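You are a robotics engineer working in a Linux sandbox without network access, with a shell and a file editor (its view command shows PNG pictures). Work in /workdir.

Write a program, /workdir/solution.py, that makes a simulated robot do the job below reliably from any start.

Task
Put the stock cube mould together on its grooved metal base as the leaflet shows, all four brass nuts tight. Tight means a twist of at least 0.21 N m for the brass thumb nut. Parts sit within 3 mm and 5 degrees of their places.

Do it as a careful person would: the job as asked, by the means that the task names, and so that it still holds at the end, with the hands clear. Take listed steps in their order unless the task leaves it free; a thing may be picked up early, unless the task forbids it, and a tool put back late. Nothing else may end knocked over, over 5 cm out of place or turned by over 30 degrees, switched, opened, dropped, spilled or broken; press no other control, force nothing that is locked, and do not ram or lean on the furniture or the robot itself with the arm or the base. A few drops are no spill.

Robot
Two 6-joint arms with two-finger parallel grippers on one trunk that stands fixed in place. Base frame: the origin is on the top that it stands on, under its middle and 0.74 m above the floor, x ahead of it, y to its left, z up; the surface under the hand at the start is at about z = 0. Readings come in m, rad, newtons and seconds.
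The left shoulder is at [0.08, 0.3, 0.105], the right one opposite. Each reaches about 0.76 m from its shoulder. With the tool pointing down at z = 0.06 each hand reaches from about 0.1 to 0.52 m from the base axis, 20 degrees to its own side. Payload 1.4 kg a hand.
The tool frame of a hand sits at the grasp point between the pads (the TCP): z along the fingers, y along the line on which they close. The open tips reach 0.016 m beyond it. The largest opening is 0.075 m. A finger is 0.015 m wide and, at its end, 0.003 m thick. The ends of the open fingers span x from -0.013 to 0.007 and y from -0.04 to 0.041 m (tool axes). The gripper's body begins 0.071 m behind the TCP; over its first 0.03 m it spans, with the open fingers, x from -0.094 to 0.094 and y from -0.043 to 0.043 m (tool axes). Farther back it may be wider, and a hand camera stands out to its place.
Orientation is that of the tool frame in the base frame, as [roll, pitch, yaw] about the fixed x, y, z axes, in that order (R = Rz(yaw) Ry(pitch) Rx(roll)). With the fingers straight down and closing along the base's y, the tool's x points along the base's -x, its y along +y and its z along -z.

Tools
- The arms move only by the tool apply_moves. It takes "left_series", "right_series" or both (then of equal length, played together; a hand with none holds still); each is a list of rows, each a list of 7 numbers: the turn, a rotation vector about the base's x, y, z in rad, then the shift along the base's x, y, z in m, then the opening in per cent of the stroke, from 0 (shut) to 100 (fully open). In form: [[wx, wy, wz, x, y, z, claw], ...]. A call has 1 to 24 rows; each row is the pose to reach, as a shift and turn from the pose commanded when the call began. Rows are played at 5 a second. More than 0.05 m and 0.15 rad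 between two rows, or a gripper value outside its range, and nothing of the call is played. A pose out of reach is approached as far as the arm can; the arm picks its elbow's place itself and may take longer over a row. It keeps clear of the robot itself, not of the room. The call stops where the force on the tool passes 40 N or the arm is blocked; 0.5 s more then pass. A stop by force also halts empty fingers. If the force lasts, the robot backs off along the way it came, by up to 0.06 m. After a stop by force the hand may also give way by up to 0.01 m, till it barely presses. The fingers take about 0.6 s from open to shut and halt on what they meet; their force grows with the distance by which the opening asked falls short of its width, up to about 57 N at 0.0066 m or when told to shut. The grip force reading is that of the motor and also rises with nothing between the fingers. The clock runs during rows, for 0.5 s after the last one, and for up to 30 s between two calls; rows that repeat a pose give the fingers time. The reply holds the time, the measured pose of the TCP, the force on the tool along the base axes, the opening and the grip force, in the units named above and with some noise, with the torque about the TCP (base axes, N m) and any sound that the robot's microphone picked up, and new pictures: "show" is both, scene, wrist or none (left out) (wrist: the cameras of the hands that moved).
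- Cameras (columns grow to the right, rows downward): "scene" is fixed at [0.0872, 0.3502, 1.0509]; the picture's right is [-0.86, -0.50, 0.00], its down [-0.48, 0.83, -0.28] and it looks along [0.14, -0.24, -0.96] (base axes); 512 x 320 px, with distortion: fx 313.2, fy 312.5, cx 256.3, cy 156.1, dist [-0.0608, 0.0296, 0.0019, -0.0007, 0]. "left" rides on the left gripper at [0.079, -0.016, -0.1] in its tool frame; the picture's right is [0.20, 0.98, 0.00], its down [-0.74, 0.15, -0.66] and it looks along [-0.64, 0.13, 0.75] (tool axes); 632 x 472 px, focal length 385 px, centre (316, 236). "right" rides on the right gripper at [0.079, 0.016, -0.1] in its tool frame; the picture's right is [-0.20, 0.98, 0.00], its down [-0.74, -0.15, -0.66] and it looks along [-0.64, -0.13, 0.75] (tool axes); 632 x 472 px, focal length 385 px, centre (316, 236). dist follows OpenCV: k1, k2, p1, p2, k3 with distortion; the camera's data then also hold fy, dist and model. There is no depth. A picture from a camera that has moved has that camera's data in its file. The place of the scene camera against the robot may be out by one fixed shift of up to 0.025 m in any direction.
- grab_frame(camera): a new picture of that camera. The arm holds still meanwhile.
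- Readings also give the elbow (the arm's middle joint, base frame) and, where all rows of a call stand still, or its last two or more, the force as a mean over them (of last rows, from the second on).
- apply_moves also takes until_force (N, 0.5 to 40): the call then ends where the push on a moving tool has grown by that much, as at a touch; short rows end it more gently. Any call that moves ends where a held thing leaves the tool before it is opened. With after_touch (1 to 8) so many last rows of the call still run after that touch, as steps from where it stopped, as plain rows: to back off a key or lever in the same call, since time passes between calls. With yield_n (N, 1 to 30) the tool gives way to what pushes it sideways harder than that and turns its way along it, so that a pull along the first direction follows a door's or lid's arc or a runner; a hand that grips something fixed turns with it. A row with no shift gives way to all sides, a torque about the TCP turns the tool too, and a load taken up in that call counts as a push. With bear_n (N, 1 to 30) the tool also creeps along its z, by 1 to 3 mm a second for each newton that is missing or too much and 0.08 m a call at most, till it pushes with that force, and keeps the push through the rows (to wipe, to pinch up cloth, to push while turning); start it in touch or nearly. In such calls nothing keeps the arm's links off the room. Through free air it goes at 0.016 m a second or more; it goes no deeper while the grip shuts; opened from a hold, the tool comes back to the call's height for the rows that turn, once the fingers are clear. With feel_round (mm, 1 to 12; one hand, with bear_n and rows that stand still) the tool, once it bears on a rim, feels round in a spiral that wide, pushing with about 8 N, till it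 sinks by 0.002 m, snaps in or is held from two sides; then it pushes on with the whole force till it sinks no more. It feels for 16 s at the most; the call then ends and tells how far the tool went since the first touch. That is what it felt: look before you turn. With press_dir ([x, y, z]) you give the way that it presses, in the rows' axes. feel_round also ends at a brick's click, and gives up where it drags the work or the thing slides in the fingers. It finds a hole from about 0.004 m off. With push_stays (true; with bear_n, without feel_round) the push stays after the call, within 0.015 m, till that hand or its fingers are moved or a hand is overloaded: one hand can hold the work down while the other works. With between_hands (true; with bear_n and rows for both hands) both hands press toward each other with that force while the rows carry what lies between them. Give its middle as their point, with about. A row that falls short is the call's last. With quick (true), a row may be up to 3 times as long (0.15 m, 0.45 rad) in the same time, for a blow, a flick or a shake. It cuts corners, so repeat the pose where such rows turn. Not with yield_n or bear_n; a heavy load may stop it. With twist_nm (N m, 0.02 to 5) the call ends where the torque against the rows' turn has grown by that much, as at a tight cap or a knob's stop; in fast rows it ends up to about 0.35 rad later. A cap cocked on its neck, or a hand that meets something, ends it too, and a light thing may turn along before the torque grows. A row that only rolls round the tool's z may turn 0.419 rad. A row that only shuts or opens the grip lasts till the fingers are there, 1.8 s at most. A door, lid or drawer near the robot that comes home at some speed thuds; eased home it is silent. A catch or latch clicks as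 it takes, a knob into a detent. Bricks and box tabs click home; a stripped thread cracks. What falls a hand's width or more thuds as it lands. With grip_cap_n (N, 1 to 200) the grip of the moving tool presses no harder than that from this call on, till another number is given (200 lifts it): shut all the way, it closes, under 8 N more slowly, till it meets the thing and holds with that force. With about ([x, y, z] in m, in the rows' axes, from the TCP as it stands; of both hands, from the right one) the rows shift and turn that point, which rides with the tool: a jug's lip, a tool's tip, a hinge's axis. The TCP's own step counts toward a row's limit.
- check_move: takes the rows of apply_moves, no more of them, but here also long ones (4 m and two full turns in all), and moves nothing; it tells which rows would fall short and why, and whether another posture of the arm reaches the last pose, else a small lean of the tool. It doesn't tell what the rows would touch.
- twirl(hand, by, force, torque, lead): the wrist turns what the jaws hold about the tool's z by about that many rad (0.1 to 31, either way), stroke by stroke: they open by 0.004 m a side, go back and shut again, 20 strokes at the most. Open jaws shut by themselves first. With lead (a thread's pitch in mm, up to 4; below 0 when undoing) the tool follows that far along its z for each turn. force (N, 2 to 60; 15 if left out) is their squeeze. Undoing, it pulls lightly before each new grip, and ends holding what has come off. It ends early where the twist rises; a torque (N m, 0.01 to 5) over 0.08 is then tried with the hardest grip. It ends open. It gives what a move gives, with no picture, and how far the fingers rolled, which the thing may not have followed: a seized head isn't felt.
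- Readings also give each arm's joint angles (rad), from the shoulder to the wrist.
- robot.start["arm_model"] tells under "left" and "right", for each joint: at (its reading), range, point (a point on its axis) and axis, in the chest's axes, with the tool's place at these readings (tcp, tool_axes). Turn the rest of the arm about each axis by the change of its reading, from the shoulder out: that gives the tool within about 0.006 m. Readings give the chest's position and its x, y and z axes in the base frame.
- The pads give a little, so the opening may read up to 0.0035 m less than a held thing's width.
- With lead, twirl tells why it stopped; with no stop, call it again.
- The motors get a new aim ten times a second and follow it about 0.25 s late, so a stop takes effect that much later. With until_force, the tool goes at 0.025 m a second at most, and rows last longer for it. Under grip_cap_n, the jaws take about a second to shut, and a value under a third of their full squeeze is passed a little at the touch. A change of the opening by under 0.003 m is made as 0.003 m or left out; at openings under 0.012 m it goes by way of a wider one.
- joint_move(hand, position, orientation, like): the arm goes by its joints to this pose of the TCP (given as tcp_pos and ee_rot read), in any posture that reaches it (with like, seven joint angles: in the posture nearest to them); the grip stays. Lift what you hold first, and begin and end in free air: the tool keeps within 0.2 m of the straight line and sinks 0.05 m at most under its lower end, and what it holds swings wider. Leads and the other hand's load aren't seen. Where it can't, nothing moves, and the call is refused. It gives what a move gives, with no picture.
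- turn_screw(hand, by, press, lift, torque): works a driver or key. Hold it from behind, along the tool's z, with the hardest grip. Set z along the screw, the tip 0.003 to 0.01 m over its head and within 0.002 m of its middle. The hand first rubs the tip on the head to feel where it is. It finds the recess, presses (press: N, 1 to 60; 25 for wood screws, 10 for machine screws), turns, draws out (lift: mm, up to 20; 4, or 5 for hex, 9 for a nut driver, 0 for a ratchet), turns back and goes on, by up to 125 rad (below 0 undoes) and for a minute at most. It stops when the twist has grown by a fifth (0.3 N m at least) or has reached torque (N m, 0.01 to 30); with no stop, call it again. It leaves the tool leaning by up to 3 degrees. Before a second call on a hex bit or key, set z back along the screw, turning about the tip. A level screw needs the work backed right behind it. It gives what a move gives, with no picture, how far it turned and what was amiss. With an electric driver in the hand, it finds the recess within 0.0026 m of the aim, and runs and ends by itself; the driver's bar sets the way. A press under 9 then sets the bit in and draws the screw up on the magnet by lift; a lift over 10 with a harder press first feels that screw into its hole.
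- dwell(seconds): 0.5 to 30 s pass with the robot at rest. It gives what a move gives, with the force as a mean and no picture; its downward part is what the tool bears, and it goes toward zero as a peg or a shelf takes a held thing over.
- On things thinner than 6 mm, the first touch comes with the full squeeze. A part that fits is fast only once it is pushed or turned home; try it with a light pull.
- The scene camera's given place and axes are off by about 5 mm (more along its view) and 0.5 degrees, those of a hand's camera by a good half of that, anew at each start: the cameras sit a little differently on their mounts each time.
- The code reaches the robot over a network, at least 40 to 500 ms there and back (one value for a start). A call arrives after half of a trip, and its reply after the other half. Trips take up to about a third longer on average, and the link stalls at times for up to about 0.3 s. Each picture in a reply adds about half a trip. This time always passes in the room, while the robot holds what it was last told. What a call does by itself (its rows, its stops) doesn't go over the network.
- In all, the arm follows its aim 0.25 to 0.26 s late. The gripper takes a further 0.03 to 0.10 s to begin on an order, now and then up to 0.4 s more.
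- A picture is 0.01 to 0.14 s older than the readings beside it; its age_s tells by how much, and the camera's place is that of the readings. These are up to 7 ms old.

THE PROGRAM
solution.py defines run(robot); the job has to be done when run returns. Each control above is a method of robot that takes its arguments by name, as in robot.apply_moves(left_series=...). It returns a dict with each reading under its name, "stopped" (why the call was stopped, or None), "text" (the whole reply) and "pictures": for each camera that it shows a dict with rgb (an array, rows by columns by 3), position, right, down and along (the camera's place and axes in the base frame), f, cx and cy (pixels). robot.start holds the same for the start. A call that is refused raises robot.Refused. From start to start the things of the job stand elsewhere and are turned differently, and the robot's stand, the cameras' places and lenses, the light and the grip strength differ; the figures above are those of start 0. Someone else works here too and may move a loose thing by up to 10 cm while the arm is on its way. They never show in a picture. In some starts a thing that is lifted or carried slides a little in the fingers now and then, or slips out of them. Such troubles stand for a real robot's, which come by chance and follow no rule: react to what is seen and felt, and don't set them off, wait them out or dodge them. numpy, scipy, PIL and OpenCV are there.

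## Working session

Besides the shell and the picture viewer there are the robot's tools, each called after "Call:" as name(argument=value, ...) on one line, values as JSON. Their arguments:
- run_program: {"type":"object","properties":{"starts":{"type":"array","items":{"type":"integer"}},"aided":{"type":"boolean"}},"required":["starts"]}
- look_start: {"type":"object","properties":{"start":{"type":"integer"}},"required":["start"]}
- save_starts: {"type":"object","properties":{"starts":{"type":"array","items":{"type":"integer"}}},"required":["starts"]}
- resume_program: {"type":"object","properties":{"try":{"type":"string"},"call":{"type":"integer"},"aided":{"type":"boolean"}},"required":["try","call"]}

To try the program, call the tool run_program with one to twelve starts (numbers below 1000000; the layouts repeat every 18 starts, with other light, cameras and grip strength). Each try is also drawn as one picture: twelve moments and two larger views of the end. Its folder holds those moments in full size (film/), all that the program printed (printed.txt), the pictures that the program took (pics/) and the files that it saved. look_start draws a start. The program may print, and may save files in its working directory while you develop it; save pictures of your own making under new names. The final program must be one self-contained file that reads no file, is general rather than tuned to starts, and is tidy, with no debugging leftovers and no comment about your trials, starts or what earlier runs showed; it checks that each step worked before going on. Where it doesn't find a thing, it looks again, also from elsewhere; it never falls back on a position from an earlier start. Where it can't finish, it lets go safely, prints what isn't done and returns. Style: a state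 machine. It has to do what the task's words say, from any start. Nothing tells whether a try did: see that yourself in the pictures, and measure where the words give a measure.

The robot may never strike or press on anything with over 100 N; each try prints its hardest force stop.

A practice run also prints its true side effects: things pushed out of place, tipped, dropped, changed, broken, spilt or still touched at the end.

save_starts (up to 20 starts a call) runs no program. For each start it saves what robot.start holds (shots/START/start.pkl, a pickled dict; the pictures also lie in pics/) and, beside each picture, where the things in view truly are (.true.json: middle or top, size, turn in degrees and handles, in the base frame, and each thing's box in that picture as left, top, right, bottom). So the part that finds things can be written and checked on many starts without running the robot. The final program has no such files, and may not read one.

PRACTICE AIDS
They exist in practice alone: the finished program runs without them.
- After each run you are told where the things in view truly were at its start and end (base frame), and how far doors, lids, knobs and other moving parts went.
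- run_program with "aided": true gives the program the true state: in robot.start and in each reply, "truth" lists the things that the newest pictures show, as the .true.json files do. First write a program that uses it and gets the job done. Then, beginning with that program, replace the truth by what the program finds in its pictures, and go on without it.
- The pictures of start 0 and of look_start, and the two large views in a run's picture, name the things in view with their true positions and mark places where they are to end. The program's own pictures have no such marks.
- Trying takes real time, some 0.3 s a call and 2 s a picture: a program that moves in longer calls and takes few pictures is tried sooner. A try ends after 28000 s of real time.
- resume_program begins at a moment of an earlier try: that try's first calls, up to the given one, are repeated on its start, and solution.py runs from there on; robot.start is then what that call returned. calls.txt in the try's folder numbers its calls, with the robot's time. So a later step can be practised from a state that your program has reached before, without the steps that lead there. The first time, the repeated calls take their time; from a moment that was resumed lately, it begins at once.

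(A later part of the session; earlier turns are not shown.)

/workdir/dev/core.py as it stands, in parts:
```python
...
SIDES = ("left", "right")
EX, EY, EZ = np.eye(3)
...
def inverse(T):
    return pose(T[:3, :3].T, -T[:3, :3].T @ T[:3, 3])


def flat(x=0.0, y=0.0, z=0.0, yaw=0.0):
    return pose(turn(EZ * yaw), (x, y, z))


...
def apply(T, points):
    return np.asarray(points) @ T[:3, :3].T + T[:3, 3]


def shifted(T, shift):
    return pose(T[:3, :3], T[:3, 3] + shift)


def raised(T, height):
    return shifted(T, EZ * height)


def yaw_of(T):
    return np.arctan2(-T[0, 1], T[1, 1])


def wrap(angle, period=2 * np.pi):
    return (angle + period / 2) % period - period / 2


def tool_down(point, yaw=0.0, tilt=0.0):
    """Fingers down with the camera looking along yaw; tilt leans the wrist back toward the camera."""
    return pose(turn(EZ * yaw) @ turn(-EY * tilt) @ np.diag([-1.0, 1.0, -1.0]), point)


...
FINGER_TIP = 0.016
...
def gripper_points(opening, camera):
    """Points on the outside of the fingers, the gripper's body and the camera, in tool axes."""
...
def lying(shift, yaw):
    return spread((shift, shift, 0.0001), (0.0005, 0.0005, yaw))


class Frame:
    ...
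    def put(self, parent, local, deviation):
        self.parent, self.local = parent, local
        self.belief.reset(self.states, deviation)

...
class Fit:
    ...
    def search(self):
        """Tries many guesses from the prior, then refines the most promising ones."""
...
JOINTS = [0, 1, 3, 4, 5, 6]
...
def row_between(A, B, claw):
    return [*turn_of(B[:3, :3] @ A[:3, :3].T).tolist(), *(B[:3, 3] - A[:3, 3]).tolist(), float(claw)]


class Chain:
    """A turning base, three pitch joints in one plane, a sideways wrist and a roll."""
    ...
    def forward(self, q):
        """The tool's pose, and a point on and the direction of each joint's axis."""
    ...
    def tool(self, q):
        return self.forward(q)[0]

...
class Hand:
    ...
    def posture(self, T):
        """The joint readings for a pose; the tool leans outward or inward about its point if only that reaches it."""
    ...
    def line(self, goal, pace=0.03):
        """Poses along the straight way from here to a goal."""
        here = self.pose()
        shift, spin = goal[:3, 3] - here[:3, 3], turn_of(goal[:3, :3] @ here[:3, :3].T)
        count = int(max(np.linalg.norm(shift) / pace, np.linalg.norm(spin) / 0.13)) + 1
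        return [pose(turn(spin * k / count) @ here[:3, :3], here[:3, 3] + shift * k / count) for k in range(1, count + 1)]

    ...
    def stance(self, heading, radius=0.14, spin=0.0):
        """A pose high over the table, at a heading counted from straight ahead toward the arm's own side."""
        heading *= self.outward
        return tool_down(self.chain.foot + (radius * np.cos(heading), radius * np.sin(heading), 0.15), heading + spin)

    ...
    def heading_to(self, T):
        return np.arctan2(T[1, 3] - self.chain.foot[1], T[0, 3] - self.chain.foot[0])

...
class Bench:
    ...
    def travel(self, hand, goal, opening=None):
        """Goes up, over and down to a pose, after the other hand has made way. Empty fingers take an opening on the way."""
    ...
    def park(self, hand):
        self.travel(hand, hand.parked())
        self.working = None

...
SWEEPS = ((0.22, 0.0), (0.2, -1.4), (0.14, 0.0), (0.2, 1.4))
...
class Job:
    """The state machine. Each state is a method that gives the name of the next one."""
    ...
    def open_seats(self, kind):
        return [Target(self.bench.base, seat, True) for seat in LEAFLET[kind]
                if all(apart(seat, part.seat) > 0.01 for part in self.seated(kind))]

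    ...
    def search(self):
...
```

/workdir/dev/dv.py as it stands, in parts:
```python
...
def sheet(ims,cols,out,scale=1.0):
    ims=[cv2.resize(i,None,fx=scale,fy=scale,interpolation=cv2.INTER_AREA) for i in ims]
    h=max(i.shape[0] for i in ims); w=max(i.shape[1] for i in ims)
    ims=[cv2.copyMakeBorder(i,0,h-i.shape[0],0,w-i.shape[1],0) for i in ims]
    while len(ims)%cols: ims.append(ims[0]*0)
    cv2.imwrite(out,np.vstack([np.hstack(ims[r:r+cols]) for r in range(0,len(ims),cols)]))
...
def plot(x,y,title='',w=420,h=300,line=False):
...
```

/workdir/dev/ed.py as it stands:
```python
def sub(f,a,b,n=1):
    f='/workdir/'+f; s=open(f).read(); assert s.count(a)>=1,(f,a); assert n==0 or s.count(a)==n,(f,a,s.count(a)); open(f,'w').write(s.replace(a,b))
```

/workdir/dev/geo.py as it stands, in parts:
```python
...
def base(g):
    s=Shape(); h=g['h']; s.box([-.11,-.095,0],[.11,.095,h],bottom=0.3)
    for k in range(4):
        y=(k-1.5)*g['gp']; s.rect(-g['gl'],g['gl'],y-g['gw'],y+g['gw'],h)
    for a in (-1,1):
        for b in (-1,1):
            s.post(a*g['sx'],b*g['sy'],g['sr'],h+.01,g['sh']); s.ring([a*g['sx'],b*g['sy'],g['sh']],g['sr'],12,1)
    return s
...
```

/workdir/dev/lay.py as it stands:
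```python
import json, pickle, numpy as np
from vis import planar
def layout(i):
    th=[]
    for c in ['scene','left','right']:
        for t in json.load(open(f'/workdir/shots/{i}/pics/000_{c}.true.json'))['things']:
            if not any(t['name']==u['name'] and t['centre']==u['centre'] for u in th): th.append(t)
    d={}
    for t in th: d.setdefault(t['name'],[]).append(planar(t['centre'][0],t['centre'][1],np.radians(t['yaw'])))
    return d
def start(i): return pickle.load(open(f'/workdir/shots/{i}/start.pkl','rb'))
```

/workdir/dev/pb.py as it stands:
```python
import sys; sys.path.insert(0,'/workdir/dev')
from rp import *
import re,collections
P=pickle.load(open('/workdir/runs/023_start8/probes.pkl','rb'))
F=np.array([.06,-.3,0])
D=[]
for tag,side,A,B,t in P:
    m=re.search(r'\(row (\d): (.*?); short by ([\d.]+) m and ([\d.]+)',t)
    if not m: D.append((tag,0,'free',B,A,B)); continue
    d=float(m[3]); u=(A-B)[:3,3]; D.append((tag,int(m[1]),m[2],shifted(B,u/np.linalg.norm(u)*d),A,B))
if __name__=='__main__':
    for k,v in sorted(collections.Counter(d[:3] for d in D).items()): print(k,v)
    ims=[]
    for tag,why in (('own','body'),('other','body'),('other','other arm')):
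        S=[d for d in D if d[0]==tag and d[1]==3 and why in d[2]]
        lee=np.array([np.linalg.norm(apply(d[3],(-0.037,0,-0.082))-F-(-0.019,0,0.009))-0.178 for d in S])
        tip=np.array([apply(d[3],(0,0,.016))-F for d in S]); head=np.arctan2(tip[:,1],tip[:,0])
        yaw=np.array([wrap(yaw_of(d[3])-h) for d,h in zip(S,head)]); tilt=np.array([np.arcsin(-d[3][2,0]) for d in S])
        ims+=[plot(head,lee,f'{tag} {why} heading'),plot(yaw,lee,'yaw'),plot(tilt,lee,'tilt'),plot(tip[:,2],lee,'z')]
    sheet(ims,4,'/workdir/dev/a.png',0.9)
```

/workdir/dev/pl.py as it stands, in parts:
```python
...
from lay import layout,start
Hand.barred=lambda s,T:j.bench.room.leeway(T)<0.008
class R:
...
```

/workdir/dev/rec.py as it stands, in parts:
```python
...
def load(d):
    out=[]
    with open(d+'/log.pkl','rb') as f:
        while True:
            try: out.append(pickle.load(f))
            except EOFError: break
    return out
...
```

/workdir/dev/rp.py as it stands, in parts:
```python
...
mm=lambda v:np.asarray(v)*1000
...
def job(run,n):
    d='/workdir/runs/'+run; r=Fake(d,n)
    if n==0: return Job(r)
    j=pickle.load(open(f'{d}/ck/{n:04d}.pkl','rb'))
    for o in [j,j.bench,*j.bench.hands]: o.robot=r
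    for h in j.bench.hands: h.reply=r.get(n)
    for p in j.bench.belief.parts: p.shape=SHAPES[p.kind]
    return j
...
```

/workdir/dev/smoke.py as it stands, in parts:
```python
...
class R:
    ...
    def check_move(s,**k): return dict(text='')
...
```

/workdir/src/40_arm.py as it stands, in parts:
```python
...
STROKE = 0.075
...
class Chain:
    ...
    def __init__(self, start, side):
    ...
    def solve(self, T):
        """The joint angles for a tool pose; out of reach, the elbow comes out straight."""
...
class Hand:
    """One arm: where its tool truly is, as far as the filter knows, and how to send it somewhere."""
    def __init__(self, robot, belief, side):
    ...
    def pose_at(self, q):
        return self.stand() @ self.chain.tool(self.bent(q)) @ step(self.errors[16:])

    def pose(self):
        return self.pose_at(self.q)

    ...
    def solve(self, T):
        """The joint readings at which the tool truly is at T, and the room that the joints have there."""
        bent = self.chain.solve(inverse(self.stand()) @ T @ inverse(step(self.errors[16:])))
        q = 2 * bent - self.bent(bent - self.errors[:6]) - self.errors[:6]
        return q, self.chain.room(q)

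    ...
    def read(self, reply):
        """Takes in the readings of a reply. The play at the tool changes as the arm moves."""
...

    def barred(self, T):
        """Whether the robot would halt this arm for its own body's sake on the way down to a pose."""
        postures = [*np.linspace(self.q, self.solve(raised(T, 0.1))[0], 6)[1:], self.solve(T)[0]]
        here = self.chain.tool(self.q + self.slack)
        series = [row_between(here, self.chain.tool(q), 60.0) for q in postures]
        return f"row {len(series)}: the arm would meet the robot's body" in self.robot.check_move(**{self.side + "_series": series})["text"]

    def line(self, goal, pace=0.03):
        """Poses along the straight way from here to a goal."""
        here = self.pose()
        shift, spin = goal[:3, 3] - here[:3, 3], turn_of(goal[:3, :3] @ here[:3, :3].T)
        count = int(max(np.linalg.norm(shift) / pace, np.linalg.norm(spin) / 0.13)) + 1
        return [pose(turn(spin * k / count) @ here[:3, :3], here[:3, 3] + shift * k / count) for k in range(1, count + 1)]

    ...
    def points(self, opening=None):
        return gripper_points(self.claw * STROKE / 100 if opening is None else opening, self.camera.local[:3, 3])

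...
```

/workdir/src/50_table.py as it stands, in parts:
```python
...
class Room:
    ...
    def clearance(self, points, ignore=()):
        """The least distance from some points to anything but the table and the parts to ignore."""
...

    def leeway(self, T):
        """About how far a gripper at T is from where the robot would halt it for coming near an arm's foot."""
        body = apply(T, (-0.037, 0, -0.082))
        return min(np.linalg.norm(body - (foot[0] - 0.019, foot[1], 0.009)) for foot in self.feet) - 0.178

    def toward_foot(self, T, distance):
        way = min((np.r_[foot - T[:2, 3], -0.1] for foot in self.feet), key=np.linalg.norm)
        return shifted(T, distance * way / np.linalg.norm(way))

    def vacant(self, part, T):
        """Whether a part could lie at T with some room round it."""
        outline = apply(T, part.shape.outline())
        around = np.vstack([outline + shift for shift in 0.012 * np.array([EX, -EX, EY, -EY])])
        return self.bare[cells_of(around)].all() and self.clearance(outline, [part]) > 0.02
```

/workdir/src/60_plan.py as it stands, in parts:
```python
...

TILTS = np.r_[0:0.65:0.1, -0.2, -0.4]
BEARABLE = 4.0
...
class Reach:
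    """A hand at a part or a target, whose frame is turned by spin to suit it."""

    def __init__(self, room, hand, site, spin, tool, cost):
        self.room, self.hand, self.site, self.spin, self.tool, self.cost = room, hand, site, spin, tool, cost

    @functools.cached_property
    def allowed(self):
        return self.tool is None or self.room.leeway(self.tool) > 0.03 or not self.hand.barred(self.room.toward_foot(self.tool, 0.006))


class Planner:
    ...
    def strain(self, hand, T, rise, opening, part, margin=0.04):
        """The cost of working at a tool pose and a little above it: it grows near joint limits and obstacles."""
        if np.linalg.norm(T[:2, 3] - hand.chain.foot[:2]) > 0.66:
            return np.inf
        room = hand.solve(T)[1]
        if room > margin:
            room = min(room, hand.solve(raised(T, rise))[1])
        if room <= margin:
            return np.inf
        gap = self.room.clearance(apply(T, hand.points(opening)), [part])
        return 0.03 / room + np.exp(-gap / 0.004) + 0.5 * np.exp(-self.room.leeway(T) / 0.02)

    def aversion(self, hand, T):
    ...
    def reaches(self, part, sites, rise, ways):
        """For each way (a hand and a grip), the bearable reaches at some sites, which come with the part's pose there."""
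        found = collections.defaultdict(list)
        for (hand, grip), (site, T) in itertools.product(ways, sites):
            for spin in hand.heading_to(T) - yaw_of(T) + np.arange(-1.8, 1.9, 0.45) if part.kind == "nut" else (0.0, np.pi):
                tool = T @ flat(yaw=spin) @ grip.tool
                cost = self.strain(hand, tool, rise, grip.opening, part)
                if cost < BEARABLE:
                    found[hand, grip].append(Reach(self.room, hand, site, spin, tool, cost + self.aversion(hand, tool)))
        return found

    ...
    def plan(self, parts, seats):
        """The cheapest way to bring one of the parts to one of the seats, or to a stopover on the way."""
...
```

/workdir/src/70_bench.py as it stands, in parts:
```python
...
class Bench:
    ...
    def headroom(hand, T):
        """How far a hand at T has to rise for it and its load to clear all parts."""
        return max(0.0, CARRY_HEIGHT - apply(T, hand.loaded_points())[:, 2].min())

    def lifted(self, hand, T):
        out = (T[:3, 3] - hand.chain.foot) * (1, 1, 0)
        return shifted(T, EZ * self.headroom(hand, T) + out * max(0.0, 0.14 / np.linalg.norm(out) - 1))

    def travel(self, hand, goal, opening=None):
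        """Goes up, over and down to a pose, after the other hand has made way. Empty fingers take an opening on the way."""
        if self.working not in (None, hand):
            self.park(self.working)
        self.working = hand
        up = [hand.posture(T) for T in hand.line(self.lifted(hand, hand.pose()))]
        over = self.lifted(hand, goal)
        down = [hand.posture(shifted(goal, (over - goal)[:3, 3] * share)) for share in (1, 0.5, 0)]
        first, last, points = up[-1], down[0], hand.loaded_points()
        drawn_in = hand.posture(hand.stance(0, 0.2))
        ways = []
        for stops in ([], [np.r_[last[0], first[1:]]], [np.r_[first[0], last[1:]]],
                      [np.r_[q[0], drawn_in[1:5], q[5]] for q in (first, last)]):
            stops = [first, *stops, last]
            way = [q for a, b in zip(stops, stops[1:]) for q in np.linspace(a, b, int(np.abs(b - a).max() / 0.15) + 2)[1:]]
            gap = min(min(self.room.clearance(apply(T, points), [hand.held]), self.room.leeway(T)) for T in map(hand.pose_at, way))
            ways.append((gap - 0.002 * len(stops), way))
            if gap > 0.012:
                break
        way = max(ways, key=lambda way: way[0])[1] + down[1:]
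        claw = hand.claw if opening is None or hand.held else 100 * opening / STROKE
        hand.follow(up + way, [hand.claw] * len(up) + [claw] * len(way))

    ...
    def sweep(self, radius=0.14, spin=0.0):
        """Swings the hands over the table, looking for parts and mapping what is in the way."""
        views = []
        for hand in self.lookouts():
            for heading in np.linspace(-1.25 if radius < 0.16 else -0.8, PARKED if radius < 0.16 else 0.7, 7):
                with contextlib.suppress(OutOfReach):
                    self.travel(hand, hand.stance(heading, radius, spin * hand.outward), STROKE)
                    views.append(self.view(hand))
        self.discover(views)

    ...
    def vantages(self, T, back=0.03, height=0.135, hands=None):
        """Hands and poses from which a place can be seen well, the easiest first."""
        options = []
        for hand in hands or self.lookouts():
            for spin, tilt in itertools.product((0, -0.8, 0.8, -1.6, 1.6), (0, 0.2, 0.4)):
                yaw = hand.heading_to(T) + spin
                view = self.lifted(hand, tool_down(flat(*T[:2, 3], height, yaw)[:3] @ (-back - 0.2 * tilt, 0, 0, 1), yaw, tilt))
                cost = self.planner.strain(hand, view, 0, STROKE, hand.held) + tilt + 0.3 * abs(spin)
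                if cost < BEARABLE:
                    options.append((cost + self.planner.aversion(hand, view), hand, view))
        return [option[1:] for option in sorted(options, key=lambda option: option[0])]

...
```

```bash
cd /workdir/dev; cat > pf.py <<'E'
from pb import *
from scipy.optimize import least_squares
np.set_printoptions(precision=0)
S=[d for d in D if d[0]=='own' and d[1]==3 and 'body' in d[2]]
T=np.array([d[3] for d in S]); print(len(T))
def g(x,K,T=T):
    sp=x.reshape(K,7)
    p=np.einsum('nij,kj->nki',T[:,:3,:3],sp[:,:3])+T[:,None,:3,3]-F
    return np.linalg.norm(p-sp[:,3:6],axis=2)-sp[:,6]
f=lambda x,K:g(x,K).min(1)
rnd=np.random.default_rng(0)
for K in (2,3,4):
    best=None
    for it in range(25):
        x0=(np.array([[.09,.016,-.1,0,0,.07,.08],[-.037,0,-.08,-.02,0,0.01,.18],[0,.0,0,0,0,.05,.1],[0,0,-.07,0,0,.07,.14],[-.07,0,-.07,0,0,0,.1]])[:K]+rnd.normal(size=(K,7))*.012).ravel()
        r=least_squares(lambda x:np.r_[f(x,K),0.03*(x-x0)],x0,loss='soft_l1',f_scale=.002,max_nfev=60)
        if best is None or r.cost<best.cost: best=r
    e=f(best.x,K); print(K,mm(best.x).reshape(K,7).round().astype(int).tolist(),'res',mm(np.percentile(e,(1,5,25,50,75,95,99))),np.bincount(g(best.x,K).argmin(1)))
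    if K==2:
        tip=np.array([apply(d[3],(0,0,.016))-F for d in S]); head=np.arctan2(tip[:,1],tip[:,0]); yaw=np.array([wrap(yaw_of(d[3])-h) for d,h in zip(S,head)]); tilt=np.array([np.arcsin(-d[3][2,0]) for d in S])
        sheet([plot(head,e,'heading'),plot(yaw,e,'yaw'),plot(tilt,e,'tilt'),plot(tip[:,2],e,'z')],4,'a.png')
E
OMP_NUM_THREADS=1 python3 pf.py
```

```text
296
2 [[91, 20, -117, -2, 1, 116, 77], [-34, 2, -29, -45, 2, 42, 180]] res [-25. -11.  -3.  -0.   3.  13.  17.] [134 162]
3 [[92, 20, -116, -2, 1, 114, 76], [-12, -47, -43, -32, 0, 55, 121], [-16, 26, -33, -56, 4, 63, 161]] res [-12.  -8.  -3.   0.   3.  12.  18.] [132  82  82]
4 [[92, 20, -118, -2, 1, 116, 76], [-28, -2, -33, -83, -3, -224, 349], [-1, -57, -56, -8, 3, 102, 84], [-15, 30, -49, -17, 2, 101, 120]] res [-16.  -9.  -2.   0.   2.   8.  18.] [132  64  46  54]
```

View /workdir/dev/a.png

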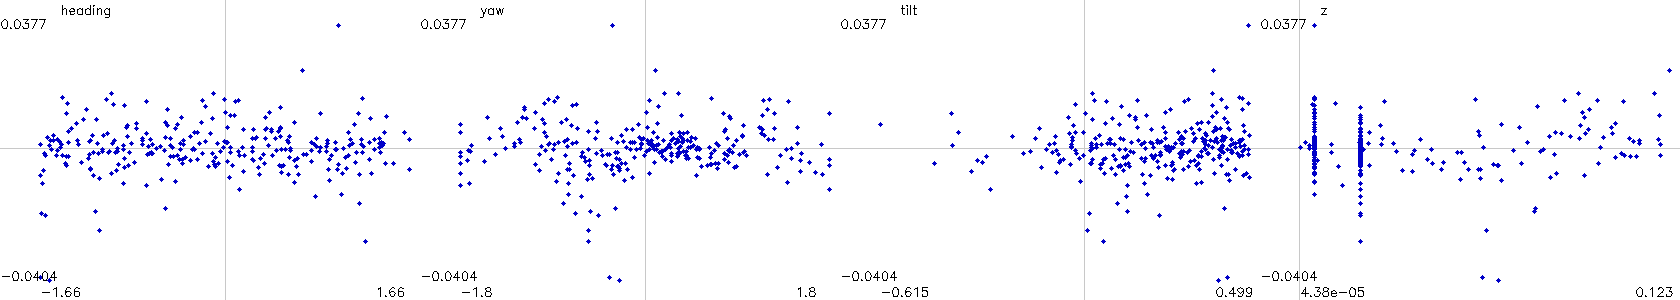

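```bash
cd /workdir; cat > dev/probe.py <<'E'
from dv import *
import pickle,re,time
def main(robot):
    b=Bench(robot); L,R=b.hands; rnd=np.random.default_rng(1); out=[]; t0=time.time()
    b.park(L)
    def probes(h,centre,n,arc,tag):
        here=h.chain.tool(h.q+h.slack); k=0
        while k<n:
            a=rnd.uniform(*arc); u=np.array([np.cos(a),np.sin(a),0])
            z=rnd.choice([0.005,rnd.uniform(0,0.15)])
            yaw=h.heading_to(flat(*(centre+0.1*u)))+np.clip(rnd.normal()*0.9,-1.8,1.8); tilt=rnd.uniform(-0.75,0.2) if tag=='own' else rnd.uniform(0,0.65)
            try: qs=[h.posture(tool_down(centre+r*u+EZ*z,yaw,tilt)@flat(z=-FINGER_TIP)) for r in np.r_[0.22,np.linspace(0.17,0.055,19)+rnd.uniform(-.003,.003)]]
            except OutOfReach: continue
            qs=[*np.linspace(h.q,qs[0],6)[1:-1],*qs]; k+=1
            t=robot.check_move(**{h.side+'_series':[row_between(here,h.chain.tool(q),56.) for q in qs]})['text']
            out.append((tag,h.side,qs,t))
        pickle.dump(out,open('probes.pkl','wb')); print(tag,time.time()-t0)
    b.travel(R,R.stance(0,0.2),0.042); probes(R,R.chain.foot,800,(-1.7,2.1),'own')
    b.travel(L,tool_down((0.25,-0.05,0.15),-1.0),0.042); probes(L,R.chain.foot,250,(0.3,1.9),'other'); probes(L,np.zeros(3),100,(-0.8,1.4),'pole')
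E
```

```text
(no output)
```

Call:
run_program(starts=[8], aided=true)

```text
start 8: the program ran to its end; ended at 484 s after 1155 calls; force stops 0; side effects: none; picture: runs/024_start8/film.png
truly, at the start (base frame, m): mould base middle [0.307, 0.084, 0.039], turned -87.0 degrees; long slat middle [0.155, 0.33, 0.025], turned -78.0 degrees; long slat middle [0.185, 0.336, 0.025], turned -78.0 degrees; long slat middle [0.214, 0.342, 0.025], turned -78.0 degrees; long slat middle [0.243, 0.348, 0.025], turned -78.0 degrees; cross slat middle [0.4, 0.402, 0.021], turned 11.0 degrees; cross slat middle [0.406, 0.371, 0.021], turned 11.0 degrees; cross slat middle [0.412, 0.34, 0.021], turned 11.0 degrees; cross slat middle [0.418, 0.309, 0.021], turned 11.0 degrees; cross slat middle [0.424, 0.277, 0.021], turned 11.0 degrees; cross slat middle [0.43, 0.246, 0.021], turned 11.0 degrees; mould lid middle [0.403, -0.185, 0.018], turned -90.0 degrees; clamp bar middle [0.303, -0.174, 0.006], turned -90.0 degrees; clamp bar middle [0.168, -0.162, 0.006], turned -9.0 degrees; brass thumb nut middle [0.239, -0.076, 0.008], turned -1.0 degrees; brass thumb nut middle [0.129, -0.245, 0.008], turned -67.0 degrees
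truly, at the end (base frame, m): mould base middle [0.307, 0.084, 0.039], turned -87.0 degrees; long slat middle [0.155, 0.33, 0.025], turned -78.0 degrees; long slat middle [0.185, 0.336, 0.025], turned -78.0 degrees; long slat middle [0.214, 0.342, 0.025], turned -78.0 degrees; long slat middle [0.243, 0.348, 0.025], turned -78.0 degrees; cross slat middle [0.4, 0.402, 0.021], turned 11.0 degrees; cross slat middle [0.406, 0.371, 0.021], turned 11.0 degrees; cross slat middle [0.412, 0.34, 0.021], turned 11.0 degrees; cross slat middle [0.418, 0.309, 0.021], turned 11.0 degrees; cross slat middle [0.424, 0.277, 0.021], turned 11.0 degrees; cross slat middle [0.43, 0.246, 0.021], turned 11.0 degrees; mould lid middle [0.403, -0.185, 0.018], turned -90.0 degrees; clamp bar middle [0.303, -0.174, 0.006], turned -90.0 degrees; clamp bar middle [0.168, -0.162, 0.006], turned -9.0 degrees; brass thumb nut middle [0.239, -0.076, 0.008], turned -1.0 degrees; brass thumb nut middle [0.129, -0.245, 0.008], turned -67.0 degrees
own 308.1496801376343
other 407.4426407814026
pole 438.17310404777527
```

```bash
cd /workdir/dev; cat > pb.py <<'E'
import sys; sys.path.insert(0,'/workdir/dev')
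from rp import *
import re,collections
from lay import start
P=pickle.load(open('/workdir/runs/024_start8/probes.pkl','rb')); C={s:Chain(start(8),s) for s in SIDES}
F=C['right'].foot
D=[]
for tag,side,qs,t in P:
    m=re.search(r'\(row (\d+): (.*?); short by ([\d.]+) m and ([\d.]+)',t)
    if not m: D.append((tag,0,'free',qs[-1],0)); continue
    k=int(m[1])-1; d=float(m[3]); D.append((tag,min(k,5),m[2],qs[k]+(qs[k-1]-qs[k])*min(d/0.0064,2) if k>5 else qs[k],d,k))
if __name__=='__main__':
    for k,v in sorted(collections.Counter(d[:3] for d in D).items()): print(k,v)
    print(collections.Counter(d[4] for d in D if d[1]==5 and d[5]>5).most_common(12))
E
python3 pb.py; cat > pf.py <<'E'
from pb import *
from scipy.optimize import least_squares
np.set_printoptions(precision=0)
S=[d for d in D if d[0]=='own' and d[1]==5 and d[5]>5 and 'body' in d[2]]
fw=[C['right'].forward(d[3]) for d in S]; T=np.array([f[0] for f in fw]); SH=np.array([f[1][1] for f in fw]); EL=np.array([f[1][2] for f in fw]); print(len(T))
def seg(p,a,b):
    t=np.clip(((p-a)*(b-a)).sum(-1)/((b-a)**2).sum(-1),0,1); return np.linalg.norm(p-a-t[...,None]*(b-a),axis=-1)
def g(x,K):
    sp=x[4:].reshape(K,5)
    p=np.einsum('nij,kj->nki',T[:,:3,:3],sp[:,:3])+T[:,None,:3,3]-F
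    p[...,2]=np.maximum(p[...,2]-sp[:,3],0)
    return np.c_[seg(T[:,:3,:3]@x[:3]+T[:,:3,3],SH,EL)-x[3],np.linalg.norm(p,axis=2)-sp[:,4]]
f=lambda x,K:g(x,K).min(1)
rnd=np.random.default_rng(0)
for K in (2,3,4,5):
    best=None
    for it in range(15):
        x0=np.r_[.09,.02,-.11,.06,np.array([[.09,.016,-.1,.1,.08],[0,.02,0,.05,.08],[0,-.02,0,.05,.08],[0,0.03,-.07,.1,.08],[0,-.03,-.07,0.1,.08]])[:K].ravel()]; x0+=rnd.normal(size=len(x0))*.01
        r=least_squares(lambda x:np.r_[f(x,K),0.03*(x-x0)],x0,loss='soft_l1',f_scale=.002,max_nfev=60)
        if best is None or r.cost<best.cost: best=r
    e=f(best.x,K); print(K,mm(best.x[:4]),mm(best.x[4:]).reshape(K,5).round().astype(int).tolist(),'res',mm(np.percentile(e,(1,5,25,50,75,95,99))),np.bincount(g(best.x,K).argmin(1)))
    if K==3:
        tip=T[:,:3,3]+0.016*T[:,:3,2]-F; head=np.arctan2(tip[:,1],tip[:,0]); yaw=np.array([wrap(yaw_of(t)-h) for t,h in zip(T,head)]); tilt=np.arcsin(-T[:,2,0]); r=np.hypot(*tip[:,:2].T); low=tip[:,2]<.012
        sheet([plot(head,e,'heading'),plot(yaw,e,'yaw'),plot(tilt,e,'tilt'),plot(tip[:,2],e,'z')]+[plot(yaw[s],r[s],'r by yaw, tilt>%.2f'%a) for a in (-.75,-.5,-.25,0) for s in [low&(tilt>a)&(tilt<a+.25)]],4,'a.png',.9)
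E
OMP_NUM_THREADS=1 python3 pf.py
```

```text
('other', 3, "the arm would meet the robot's body") 16
('other', 4, "the arm would meet the robot's body") 25
('other', 5, 'the arm would meet the other arm') 109
('other', 5, "the arm would meet the robot's body") 100
('own', 0, 'free') 10
('own', 3, "the arm would meet the robot's body") 30
('own', 4, 'joint 6 at its end (1 is at the shoulder)') 4
('own', 4, "the arm would meet the robot's body") 80
('own', 5, "the arm would meet the robot's body") 676
('pole', 0, 'free') 16
('pole', 3, "the arm would meet the robot's body") 4
('pole', 4, "the arm would meet the robot's body") 10
('pole', 5, "the arm would meet the robot's body") 70
[(0.007, 157), (0.006, 152), (0.005, 144), (0.004, 126), (0.003, 120), (0.008, 119), (0.009, 107)]
658
2 [  77.   19. -128.   68.] [[2, 2, 17, -2323, 2331], [-26, 1, -52, 117, 115]] res [-14.  -5.  -1.  -0.   1.  13.  30.] [163 364 131]
3 [  77.   19. -129.   68.] [[2, 3, 17, -2338, 2346], [2, 21, 11, 47, 50], [-26, 1, -52, 117, 115]] res [-14.  -5.  -1.  -0.   1.  12.  30.] [163 365   0 130]
4 [  83.   20. -141.   68.] [[2, 4, 18, -2679, 2686], [4, 10, -10, 100, 81], [34, -93, 56, 72, 19], [-28, 2, -75, 124, 117]] res [-11.  -5.  -1.  -0.   1.  12.  27.] [148 340  64  33  73]
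5 [  81.   19. -138.   69.] [[1, -3, 23, -1466, 1469], [4, 135, -134, 81, 78], [43, -100, 59, 315, 11], [-27, 1, -48, 119, 114], [-10, -28, -59, 88, 71]] res [-13.  -6.  -2.  -0.   2.  12.  28.] [206 308  15  13 116]
```

View /workdir/dev/a.png

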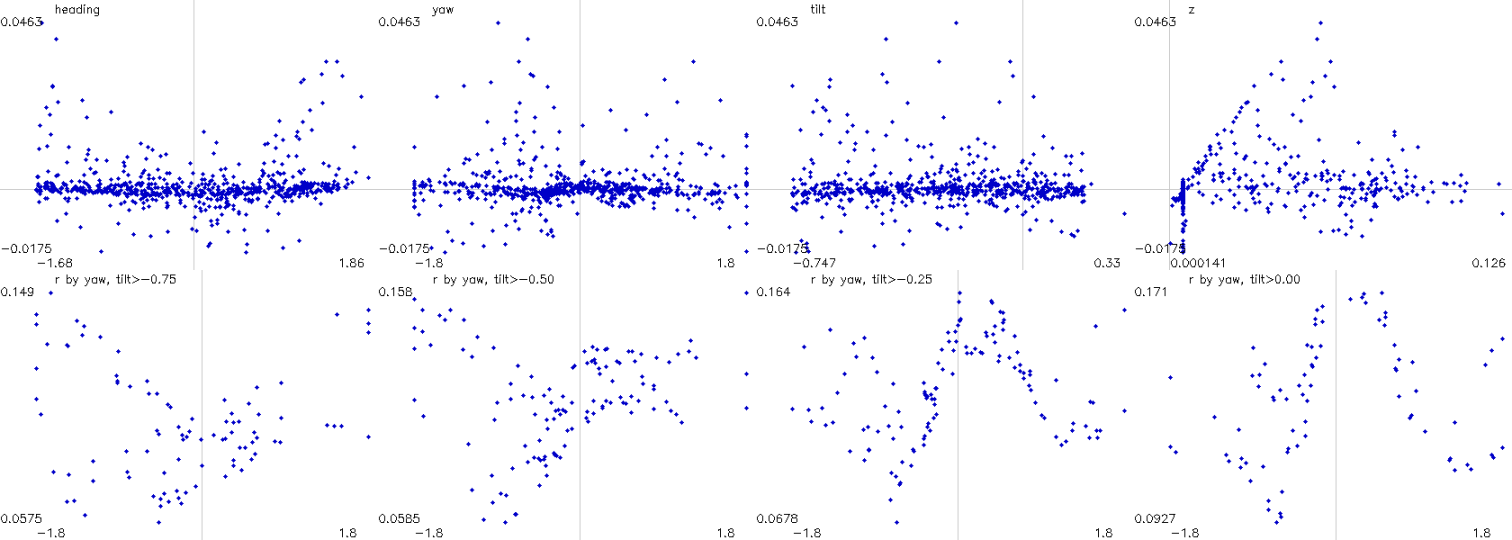

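```bash
cd /workdir/dev; cat > pf.py <<'E'
from pb import *
from scipy.optimize import least_squares
np.set_printoptions(precision=0)
S=[d for d in D if d[0]=='own' and d[1]==5 and d[5]>5 and 'body' in d[2]]
fw=[C['right'].forward(d[3]) for d in S]; T=np.array([f[0] for f in fw]); SH=np.array([f[1][1] for f in fw]); EL=np.array([f[1][2] for f in fw]); print(len(T))
def seg(p,a,b):
    t=np.clip(((p-a)*(b-a)).sum(-1)/((b-a)**2).sum(-1),0,1); return np.linalg.norm(p-a-t[...,None]*(b-a),axis=-1)
G=gripper_points(0.042,np.array([0.079,0.016,-.1]))[:-18]
W=np.einsum('nij,kj->nki',T[:,:3,:3],G)+T[:,None,:3,3]-F
def sd(q): return np.linalg.norm(np.maximum(q,0),axis=-1)+np.minimum(q.max(-1),0)
def g(x):
    cam=T[:,:3,:3]@x[:3]+T[:,:3,3]
    return np.c_[seg(cam,SH,EL)-x[3], np.linalg.norm(cam-F-EZ*x[4],axis=1)-x[5], sd(np.abs(W-(x[6],0,0))-x[7:10]).min(1)-x[10],
      seg(W,np.zeros(3),EZ*x[11]).min(1)-x[12], np.linalg.norm(W-(SH-F)[:,None],axis=2).min(1)-x[13]]
f=lambda x:g(x).min(1)
rnd=np.random.default_rng(0); best=None
for it in range(8):
    x0=np.r_[.08,.02,-.128,.068,.1,.07,0,.036,.1,.02,.01,.1,.04,.05]; x0+=rnd.normal(size=len(x0))*.005
    r=least_squares(lambda x:np.r_[f(x),0.05*(x-x0)],x0,loss='soft_l1',f_scale=.002,max_nfev=40)
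    if best is None or r.cost<best.cost: best=r
e=f(best.x); print(mm(best.x),'res',mm(np.percentile(e,(1,5,25,50,75,95,99))),np.bincount(g(best.x).argmin(1)))
for k in range(5):
    s=g(best.x).argmin(1)==k
    if s.any(): print(k,mm(np.percentile(e[s],(5,25,50,75,95))))
E
OMP_NUM_THREADS=1 python3 pf.py
```

```text
658
[  88.   20. -150.   68.  102.   75.    2.   40.  116.   79.  -11.  100.   36.   46.] res [-28. -17.  -3.   0.   2.   6.   9.] [264   0 194   0 200]
0 [-4. -2.  0.  2.  4.]
2 [-11.  -3.   0.   3.   8.]
4 [-28. -10.   1.   3.   7.]
```

```bash
cd /workdir/dev; cat > pg.py <<'E'
from pb import *
S=[d for d in D if d[0] in('own','other') and d[1]==5 and d[5]>5 and 'body' in d[2]]
fw=[C['right' if d[0]=='own' else 'left'].forward(d[3]) for d in S]; T=np.array([f[0] for f in fw]); SH=np.array([f[1][1] for f in fw]); EL=np.array([f[1][2] for f in fw])
def seg(p,a,b):
    t=np.clip(((p-a)*(b-a)).sum(-1)/((b-a)**2).sum(-1),0,1); return np.linalg.norm(p-a-t[...,None]*(b-a),axis=-1)
cam=seg(T[:,:3,:3]@np.array([.088,.02,-.15])+T[:,:3,3],SH,EL)-.068
tip=T[:,:3,3]+0.016*T[:,:3,2]-F; s=cam>.006; tilt=np.arcsin(-T[:,2,0])
if __name__=='__main__':
  ims=[]
  for lo,hi in ((0,.012),(.012,.05),(.05,.2)):
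    im=np.full((420,560,3),255,np.uint8)
    for k in range(-3,4): cv2.line(im,(280+k*80,0),(280+k*80,420),(200,)*3); cv2.line(im,(0,320-k*80),(560,320-k*80),(200,)*3)
    for p,t in zip(tip[s],tilt[s]):
        if lo<=p[2]<hi: cv2.circle(im,(int(280-p[1]*1600),int(320-p[0]*1600)),3,(int(np.clip(128-t*200,0,255)),0,int(np.clip(128+t*200,0,255))),-1)
    ims.append(im)
  sheet(ims,3,'a.png',.9)
E
python3 pg.py
```

```text
(no output)
```

View /workdir/dev/a.png

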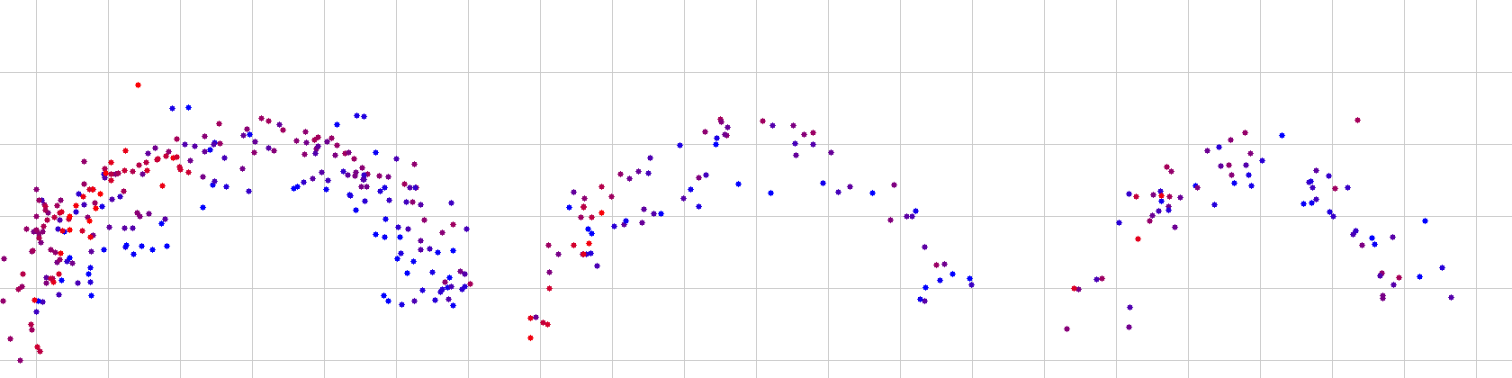

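```bash
cd /workdir/dev; cat > pf.py <<'E'
from pg import *
from scipy.optimize import least_squares
np.set_printoptions(precision=0)
def g(x,K):
    sp=x[4:].reshape(K,7)
    p=np.einsum('nij,kj->nki',T[:,:3,:3],sp[:,:3])+T[:,None,:3,3]-F
    p=np.stack([p[...,0]-sp[:,3],np.maximum(np.abs(p[...,1])-sp[:,4],0),p[...,2]-sp[:,5]],-1)
    return np.c_[seg(T[:,:3,:3]@x[:3]+T[:,:3,3],SH,EL)-x[3],np.linalg.norm(p,axis=2)-sp[:,6]]
f=lambda x,K:g(x,K).min(1)
rnd=np.random.default_rng(0)
for K in (1,2,3,4):
    best=None
    for it in range(15):
        x0=np.r_[.088,.02,-.15,.068,np.array([[-.03,0,-.06,0,.06,.03,.14],[-.03,0,-.06,0,0,.11,.115],[0,-.02,0,0,.06,.03,.07],[0,0.02,0,0,.06,.03,.07]])[:K].ravel()]; x0+=rnd.normal(size=len(x0))*.01
        r=least_squares(lambda x:np.r_[f(x,K),0.1*(x-x0)],x0,loss='soft_l1',f_scale=.002,max_nfev=60,bounds=(x0-.07,x0+.07))
        if best is None or r.cost<best.cost: best=r
    e=f(best.x,K); print(K,mm(best.x[:4]),mm(best.x[4:]).reshape(K,7).round().astype(int).tolist(),'res',mm(np.percentile(e,(1,5,25,50,75,95,99))),np.bincount(g(best.x,K).argmin(1)))
E
OMP_NUM_THREADS=1 python3 pf.py
```

```text
1 [  85.   20. -143.   69.] [[-20, 1, -48, -20, 34, 53, 125]] res [-19. -11.  -3.  -0.   3.  12.  23.] [317 433]
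2 [  87.   20. -145.   67.] [[-20, -1, -45, -5, 65, 51, 93], [-20, 1, -60, 1, 4, 107, 114]] res [-15.  -9.  -2.   0.   2.   7.  18.] [303 299 148]
3 [  86.   20. -145.   68.] [[-24, -1, -62, -4, 67, 36, 103], [-21, 1, -59, 0, 3, 107, 116], [-7, -5, 10, 16, 99, 39, 39]] res [-14.  -8.  -2.   0.   2.   6.  14.] [300 224 147  79]
4 [  86.   20. -146.   68.] [[-34, 0, -103, -14, 48, 83, 116], [-21, 1, -58, 0, 1, 107, 116], [-13, -19, -21, 0, 74, 48, 64], [-8, 30, 6, 17, 95, 36, 34]] res [-12.  -6.  -2.   0.   2.   6.  13.] [292  72 142 175  69]
```

```bash
cd /workdir/dev; cat > ph.py <<'E'
from pg import *
from scipy.optimize import least_squares
np.set_printoptions(precision=0)
for tag,why,c in (('other','other arm',F),('pole','body',np.zeros(3))):
    S=[d for d in D if d[0]==tag and d[1]==5 and d[5]>5 and why in d[2]]
    T=np.array([C['left'].tool(d[3]) for d in S])
    for K in (1,2):
        def f(x):
            sp=x[2:].reshape(K,4); p=np.einsum('nij,kj->nki',T[:,:3,:3],sp[:,:3])+T[:,None,:3,3]-c
            return (np.linalg.norm(p[...,:2]-x[:2],axis=2)-sp[:,3]).min(1)
        x0=np.r_[0,0,-.02,0,-.055,.11,.087,-.02,-.145,.06][:2+4*K]
        r=least_squares(lambda x:np.r_[f(x),0.5*(x-x0)],x0,loss='soft_l1',f_scale=.002); print(tag,mm(r.x),mm(np.percentile(f(r.x),(1,5,25,50,75,95,99))))
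E
python3 ph.py
```

```text
other [ -29.    4.  -42.   -0. -124.  138.] [-20. -17.  -6.  -0.   9.  19.  22.]
other [ -32.    1.  -43.   -1. -122.  141.   95.  -20. -145.   60.] [-20. -17.  -6.  -0.   9.  19.  20.]
pole [ -3.   4. -21.  23. -64. 113.] [-37. -27.  -7.  -0.   3.  37.  51.]
pole [ -17.    3.  -25.    2.  -51.  106.   80.  -18. -146.   52.] [-22. -20.  -4.  -0.   4.  11.  20.]
```

```bash
cd /workdir; python3 - <<'E'
import sys; sys.path.insert(0,'dev')
from ed import sub
s=open('src/50_table.py').read(); a=s.index('    def leeway(self, T):'); b=s.index('    def vacant(')
open('src/50_table.py','w').write(s[:a]+s[b:])
s=open('src/40_arm.py').read(); a=s.index('    def barred(self, T):'); b=s.index('    def line(')
open('src/40_arm.py','w').write(s[:a]+'''    def leeway(self, q):
        """About how far the gripper is from where the robot would halt it, for coming near a foot, an arm or the mast."""
        T, joints, _ = self.chain.forward(q)
        body, rail, camera = apply(T, [(-0.02, 0, -0.052), (-0.043, 0, -0.122), (0.087, -0.02 * self.outward, -0.145)])
        x, y, z = np.r_[body[0], abs(body[1]), body[2]] - np.abs(self.chain.foot)
        upper, lens = joints[2] - joints[1], camera - joints[1]
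        return min(np.linalg.norm((x, max(0.0, abs(y) - 0.065), z - 0.05)) - 0.095, np.linalg.norm((x, y, z - 0.107)) - 0.114,
                   np.linalg.norm(lens - upper * np.clip(lens @ upper / (upper @ upper), 0, 1)) - 0.068,
                   np.linalg.norm(rail[:2] - self.chain.foot[:2] * (1, -1)) - 0.135,
                   np.linalg.norm(body[:2]) - 0.1, np.linalg.norm(camera[:2]) - 0.05)

    def clear_of_robot(self, T):
        """A pose moved sideways to where the tool can swing freely."""
        for post, radius in ((self.chain.foot, 0.15), (self.chain.foot * (1, -1, 1), 0.2), (np.zeros(3), 0.15)):
            out = (T[:3, 3] - post) * (1, 1, 0)
            T = shifted(T, out * max(0.0, radius / np.linalg.norm(out) - 1))
        return T

    def barred(self, T):
        """Whether the robot says that it would halt this arm on the last of its way down to a pose, or just beside it."""
        above = self.posture(self.clear_of_robot(raised(T, 0.1)))
        stops = [raised(T, 0.05), *(shifted(T, 0.005 * (side - EZ)) for side in (EX, EY, -EX, -EY))]
        postures = [*np.linspace(self.q, above, 11)[1:], *map(self.posture, stops)]
        here = self.chain.tool(self.q + self.slack)
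        series = [row_between(here, self.chain.tool(q), 60.0) for q in postures]
        text = self.robot.check_move(**{self.side + "_series": series})["text"]
        return any(f"row {row}: the arm would meet the robot's body" in text for row in range(11, len(series) + 1))

'''+s[b:])
sub('src/60_plan.py','TILTS = np.r_[0:0.65:0.1, -0.2, -0.4]','TILTS = np.r_[0:0.65:0.1, -0.2, -0.4, -0.6]')
sub('src/60_plan.py','''    def __init__(self, room, hand, site, spin, tool, cost):
        self.room, self.hand, self.site, self.spin, self.tool, self.cost = room, hand, site, spin, tool, cost
''','''    def __init__(self, hand, site, spin, tool, cost):
        self.hand, self.site, self.spin, self.tool, self.cost = hand, site, spin, tool, cost
''')
sub('src/60_plan.py','''        return self.tool is None or self.room.leeway(self.tool) > 0.03 or not self.hand.barred(self.room.toward_foot(self.tool, 0.006))
''','''        with contextlib.suppress(OutOfReach):
            return self.tool is None or self.hand.leeway(self.hand.solve(self.tool)[0]) > 0.03 or not self.hand.barred(self.tool)
''')
sub('src/60_plan.py','Reach(self.room, ','Reach(',2)
sub('src/60_plan.py','''        room = hand.solve(T)[1]
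        if room > margin:
            room = min(room, hand.solve(raised(T, rise))[1])
        if room <= margin:
            return np.inf
        gap = self.room.clearance(apply(T, hand.points(opening)), [part])
        return 0.03 / room + np.exp(-gap / 0.004) + 0.5 * np.exp(-self.room.leeway(T) / 0.02)
''','''        q, room = hand.solve(T)
        if room > margin:
            room = min(room, hand.solve(raised(T, rise))[1])
        if room <= margin:
            return np.inf
        gap, leeway = self.room.clearance(apply(T, hand.points(opening)), [part]), hand.leeway(q)
        if rise and leeway < 0.06:
            leeway = min(leeway, hand.leeway(hand.solve(raised(T, 0.05))[0]))
        return 0.03 / room + np.exp(-gap / 0.004) + 2.5 * np.exp(-leeway / 0.014)
''')
sub('src/70_bench.py','''        out = (T[:3, 3] - hand.chain.foot) * (1, 1, 0)
        return shifted(T, EZ * self.headroom(hand, T) + out * max(0.0, 0.14 / np.linalg.norm(out) - 1))
''','''        return hand.clear_of_robot(raised(T, self.headroom(hand, T)))
''')
sub('src/70_bench.py','''gap = min(min(self.room.clearance(apply(T, points), [hand.held]), self.room.leeway(T)) for T in map(hand.pose_at, way))''','''gap = min(min(self.room.clearance(apply(hand.pose_at(q), points), [hand.held]), hand.leeway(q)) for q in way)''')
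sub('src/70_bench.py','''                cost = self.planner.strain(hand, view, 0, STROKE, hand.held) + tilt + 0.3 * abs(spin)
''','''                x, y, z = apply(inverse(view @ hand.camera.local), T[:3, 3])
                cost = self.planner.strain(hand, view, 0, STROKE, hand.held) + tilt + 0.3 * abs(spin) + 6 * max(0, y / z - 0.15, abs(x) / z - 0.5)
''')
sub('dev/pl.py','Hand.barred=lambda s,T:j.bench.room.leeway(T)<0.008','Hand.barred=lambda s,T:s.leeway(s.solve(T)[0])<0.008')
E
python3 dev/build.py; cat dev/lay.py; cat > dev/nf.py <<'E'
import sys; sys.path.insert(0,'/workdir/dev')
from rp import *
from lay import layout,start
import time
Hand.barred=lambda s,T:s.leeway(s.solve(T)[0])<0.008
class R:
    class Refused(Exception): pass
r=R(); r.start=start(8); j=Job(r); b=j.bench; b.room.bare[:]=1; d=layout(8); T=d['mould base'][0]; b.base.put(None,flat(*T[:2,3],0,yaw_of(T)),lying(.001,.01))
h=b.hands[1]; print('stances',[mm(h.leeway(h.posture(h.stance(0,r,-s)))).round() for r,s in SWEEPS])
for xy in ((.129,-.245),(.142,-.346),(.021,-.178),(.103,-.18),(.097,-.433),(.168,-.183),(.14,-.3),(.117,-.035),(.12,-.22),(.06,-.42)):
    n=b.things['nut'][0]; n.put(None,flat(*xy),lying(.001,.01)); t=time.time(); p=b.planner.plan([n],j.open_seats('nut')[:1])
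    v=b.vantages(n.pose(),.035)[0]; c=apply(inverse(v[1]@v[0].camera.local),n.pose()[:3,3])
    if p: tool=n.pose()@flat(yaw=p.spin)@p.grip.tool
    print(xy,p and (round(p.cost,1),p.hand.side,round(p.grip.tilt,1),p.target.seat,'spin %.1f'%wrap(p.spin-p.hand.heading_to(n.pose())),[int(1000*p.hand.leeway(p.hand.posture(raised(tool,z)))) for z in (0,.03,.06)]),'%.0fs'%(time.time()-t),v[0].side,(c[:2]/c[2]*385+(316,236)).round())
E
OMP_NUM_THREADS=1 python3 dev/nf.py | sed 's/np.float64//g'
```

```text
import json, pickle, numpy as np
from vis import planar
def layout(i):
    th=[]
    for c in ['scene','left','right']:
        for t in json.load(open(f'/workdir/shots/{i}/pics/000_{c}.true.json'))['things']:
            if not any(t['name']==u['name'] and t['centre']==u['centre'] for u in th): th.append(t)
    d={}
    for t in th: d.setdefault(t['name'],[]).append(planar(t['centre'][0],t['centre'][1],np.radians(t['yaw'])))
    return d
def start(i): return pickle.load(open(f'/workdir/shots/{i}/start.pkl','rb'))
stances [(52.0), (111.0), (27.0), (111.0)]
(0.129, -0.245) ((2.4), 'right', (-0.6), True, 'spin -0.9', [20, 18, 15]) 0s left [254. 182.]
(0.142, -0.346) ((2.4), 'right', (-0.6), True, 'spin -0.5', [14, 16, 21]) 0s right [210. 109.]
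(0.021, -0.178) ((1.9), 'left', (-0.6), True, 'spin -1.8', [22, 26, 36]) 0s left [302. 134.]
(0.103, -0.18) ((1.8), 'right', (-0.4), True, 'spin -0.5', [19, 26, 35]) 0s right [263. 113.]
(0.097, -0.433) ((1.7), 'right', (-0.4), True, 'spin -0.5', [21, 27, 40]) 0s right [279. 117.]
(0.168, -0.183) ((0.5), 'left', (0.0), True, 'spin 1.8', [46, 54, 67]) 0s left [303. 140.]
(0.14, -0.3) ((3.2), 'right', (-0.6), True, 'spin -0.9', [14, 10, 7]) 0s left [245. 167.]
(0.117, -0.035) ((0.6), 'right', (0.6), True, 'spin 1.3', [43, 43, 43]) 0s right [359. 138.]
(0.12, -0.22) ((2.1), 'right', (-0.6), True, 'spin -0.9', [21, 24, 26]) 0s right [220. 109.]
(0.06, -0.42) ((2.4), 'right', (-0.6), True, 'spin 0.0', [15, 18, 21]) 0s right [251. 111.]
```

```bash
cd /workdir; OMP_NUM_THREADS=1 python3 dev/pl.py 2>&1 | grep -E "no way|>|^(8|13) " | cut -c1-260; python3 - <<'E'
import sys; sys.path.insert(0,'/workdir/dev')
from rp import *
import glob
for d in sorted(glob.glob('/workdir/runs/02[02]*')):
    j=job(d.split('/')[-1],0); L=rec.load(d); ok=[];bad=[]
    for n,name,kw,r,dt in L:
        if name!='apply_moves' or 'refused' in r: continue
        h=j.bench.hands['right_series' in kw]; l=int(1000*h.leeway(np.array(r[h.side+'_joint angles'])[JOINTS]))
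        (bad if any('out of reach' in k and 'meet' in r[k] for k in r) else ok).append(l)
    print(d[-11:],min(ok),bad)
E
```

```text
8 8s loL0/0.3 loL0/0.3 loL0/0.9 loL-2/2.4@6 crL1/0.8 crL1/0.8 crL1/0.8 crL1/0.7 crL1/0.7 crL1/0.7 liR2/0.5 baR1/0.7 baL1/0.8 nuL0/0.2 nuR-6/2.4
9 9s loL0/0.3 loL0/0.2 loL0/0.2 loL0/0.3 crL2/1.1 crL2/1.1 crL2/1.1 crL2/1.1 crL2/1.1 crL2/1.2 liR0/0.4 baR1/0.6 baR0/2.5@5> baL0/0.6 nuR0/0.2 nuL0/0.2
13 8s loL0/0.3 loL0/0.3 loL0/0.4 loL0/1.1 crL0/0.8 crL0/0.8 crL0/0.7 crL0/0.7 crL1/0.7 crL1/0.8 liR0/0.3 baR1/0.6 baR2/0.7 nuR0/0.3 nuL-6/2.0
16 9s loR2/0.5 loR2/0.4 loR2/0.5 loL2/0.8 crL0/2.3> crR1/0.9 crL6/2.6 crL5/2.2 crL2/1.7@-3 crL2/1.3 crL2/1.1 liR0/0.4 baR0/0.6 baR2/0.7 nuR0/0.2 nuR0/0.3
020_start10 25 []
020_start11 10 []
020_start12 25 []
/020_start2 20 []
/020_start4 25 []
/020_start5 -12 [-12, -12, -12, -12, -12, -12, -12, -12]
/020_start6 20 []
/020_start7 24 []
/020_start8 -8 []
/020_start9 17 []
022_start13 -7 [15, 10, 10, 10, 10, 10, 8]
022_start16 2 []
022_start22 0 [1, 1]
022_start26 -18 [-16, -15, 0, -15, -3, -4, 3, -3, -5, -2]
```

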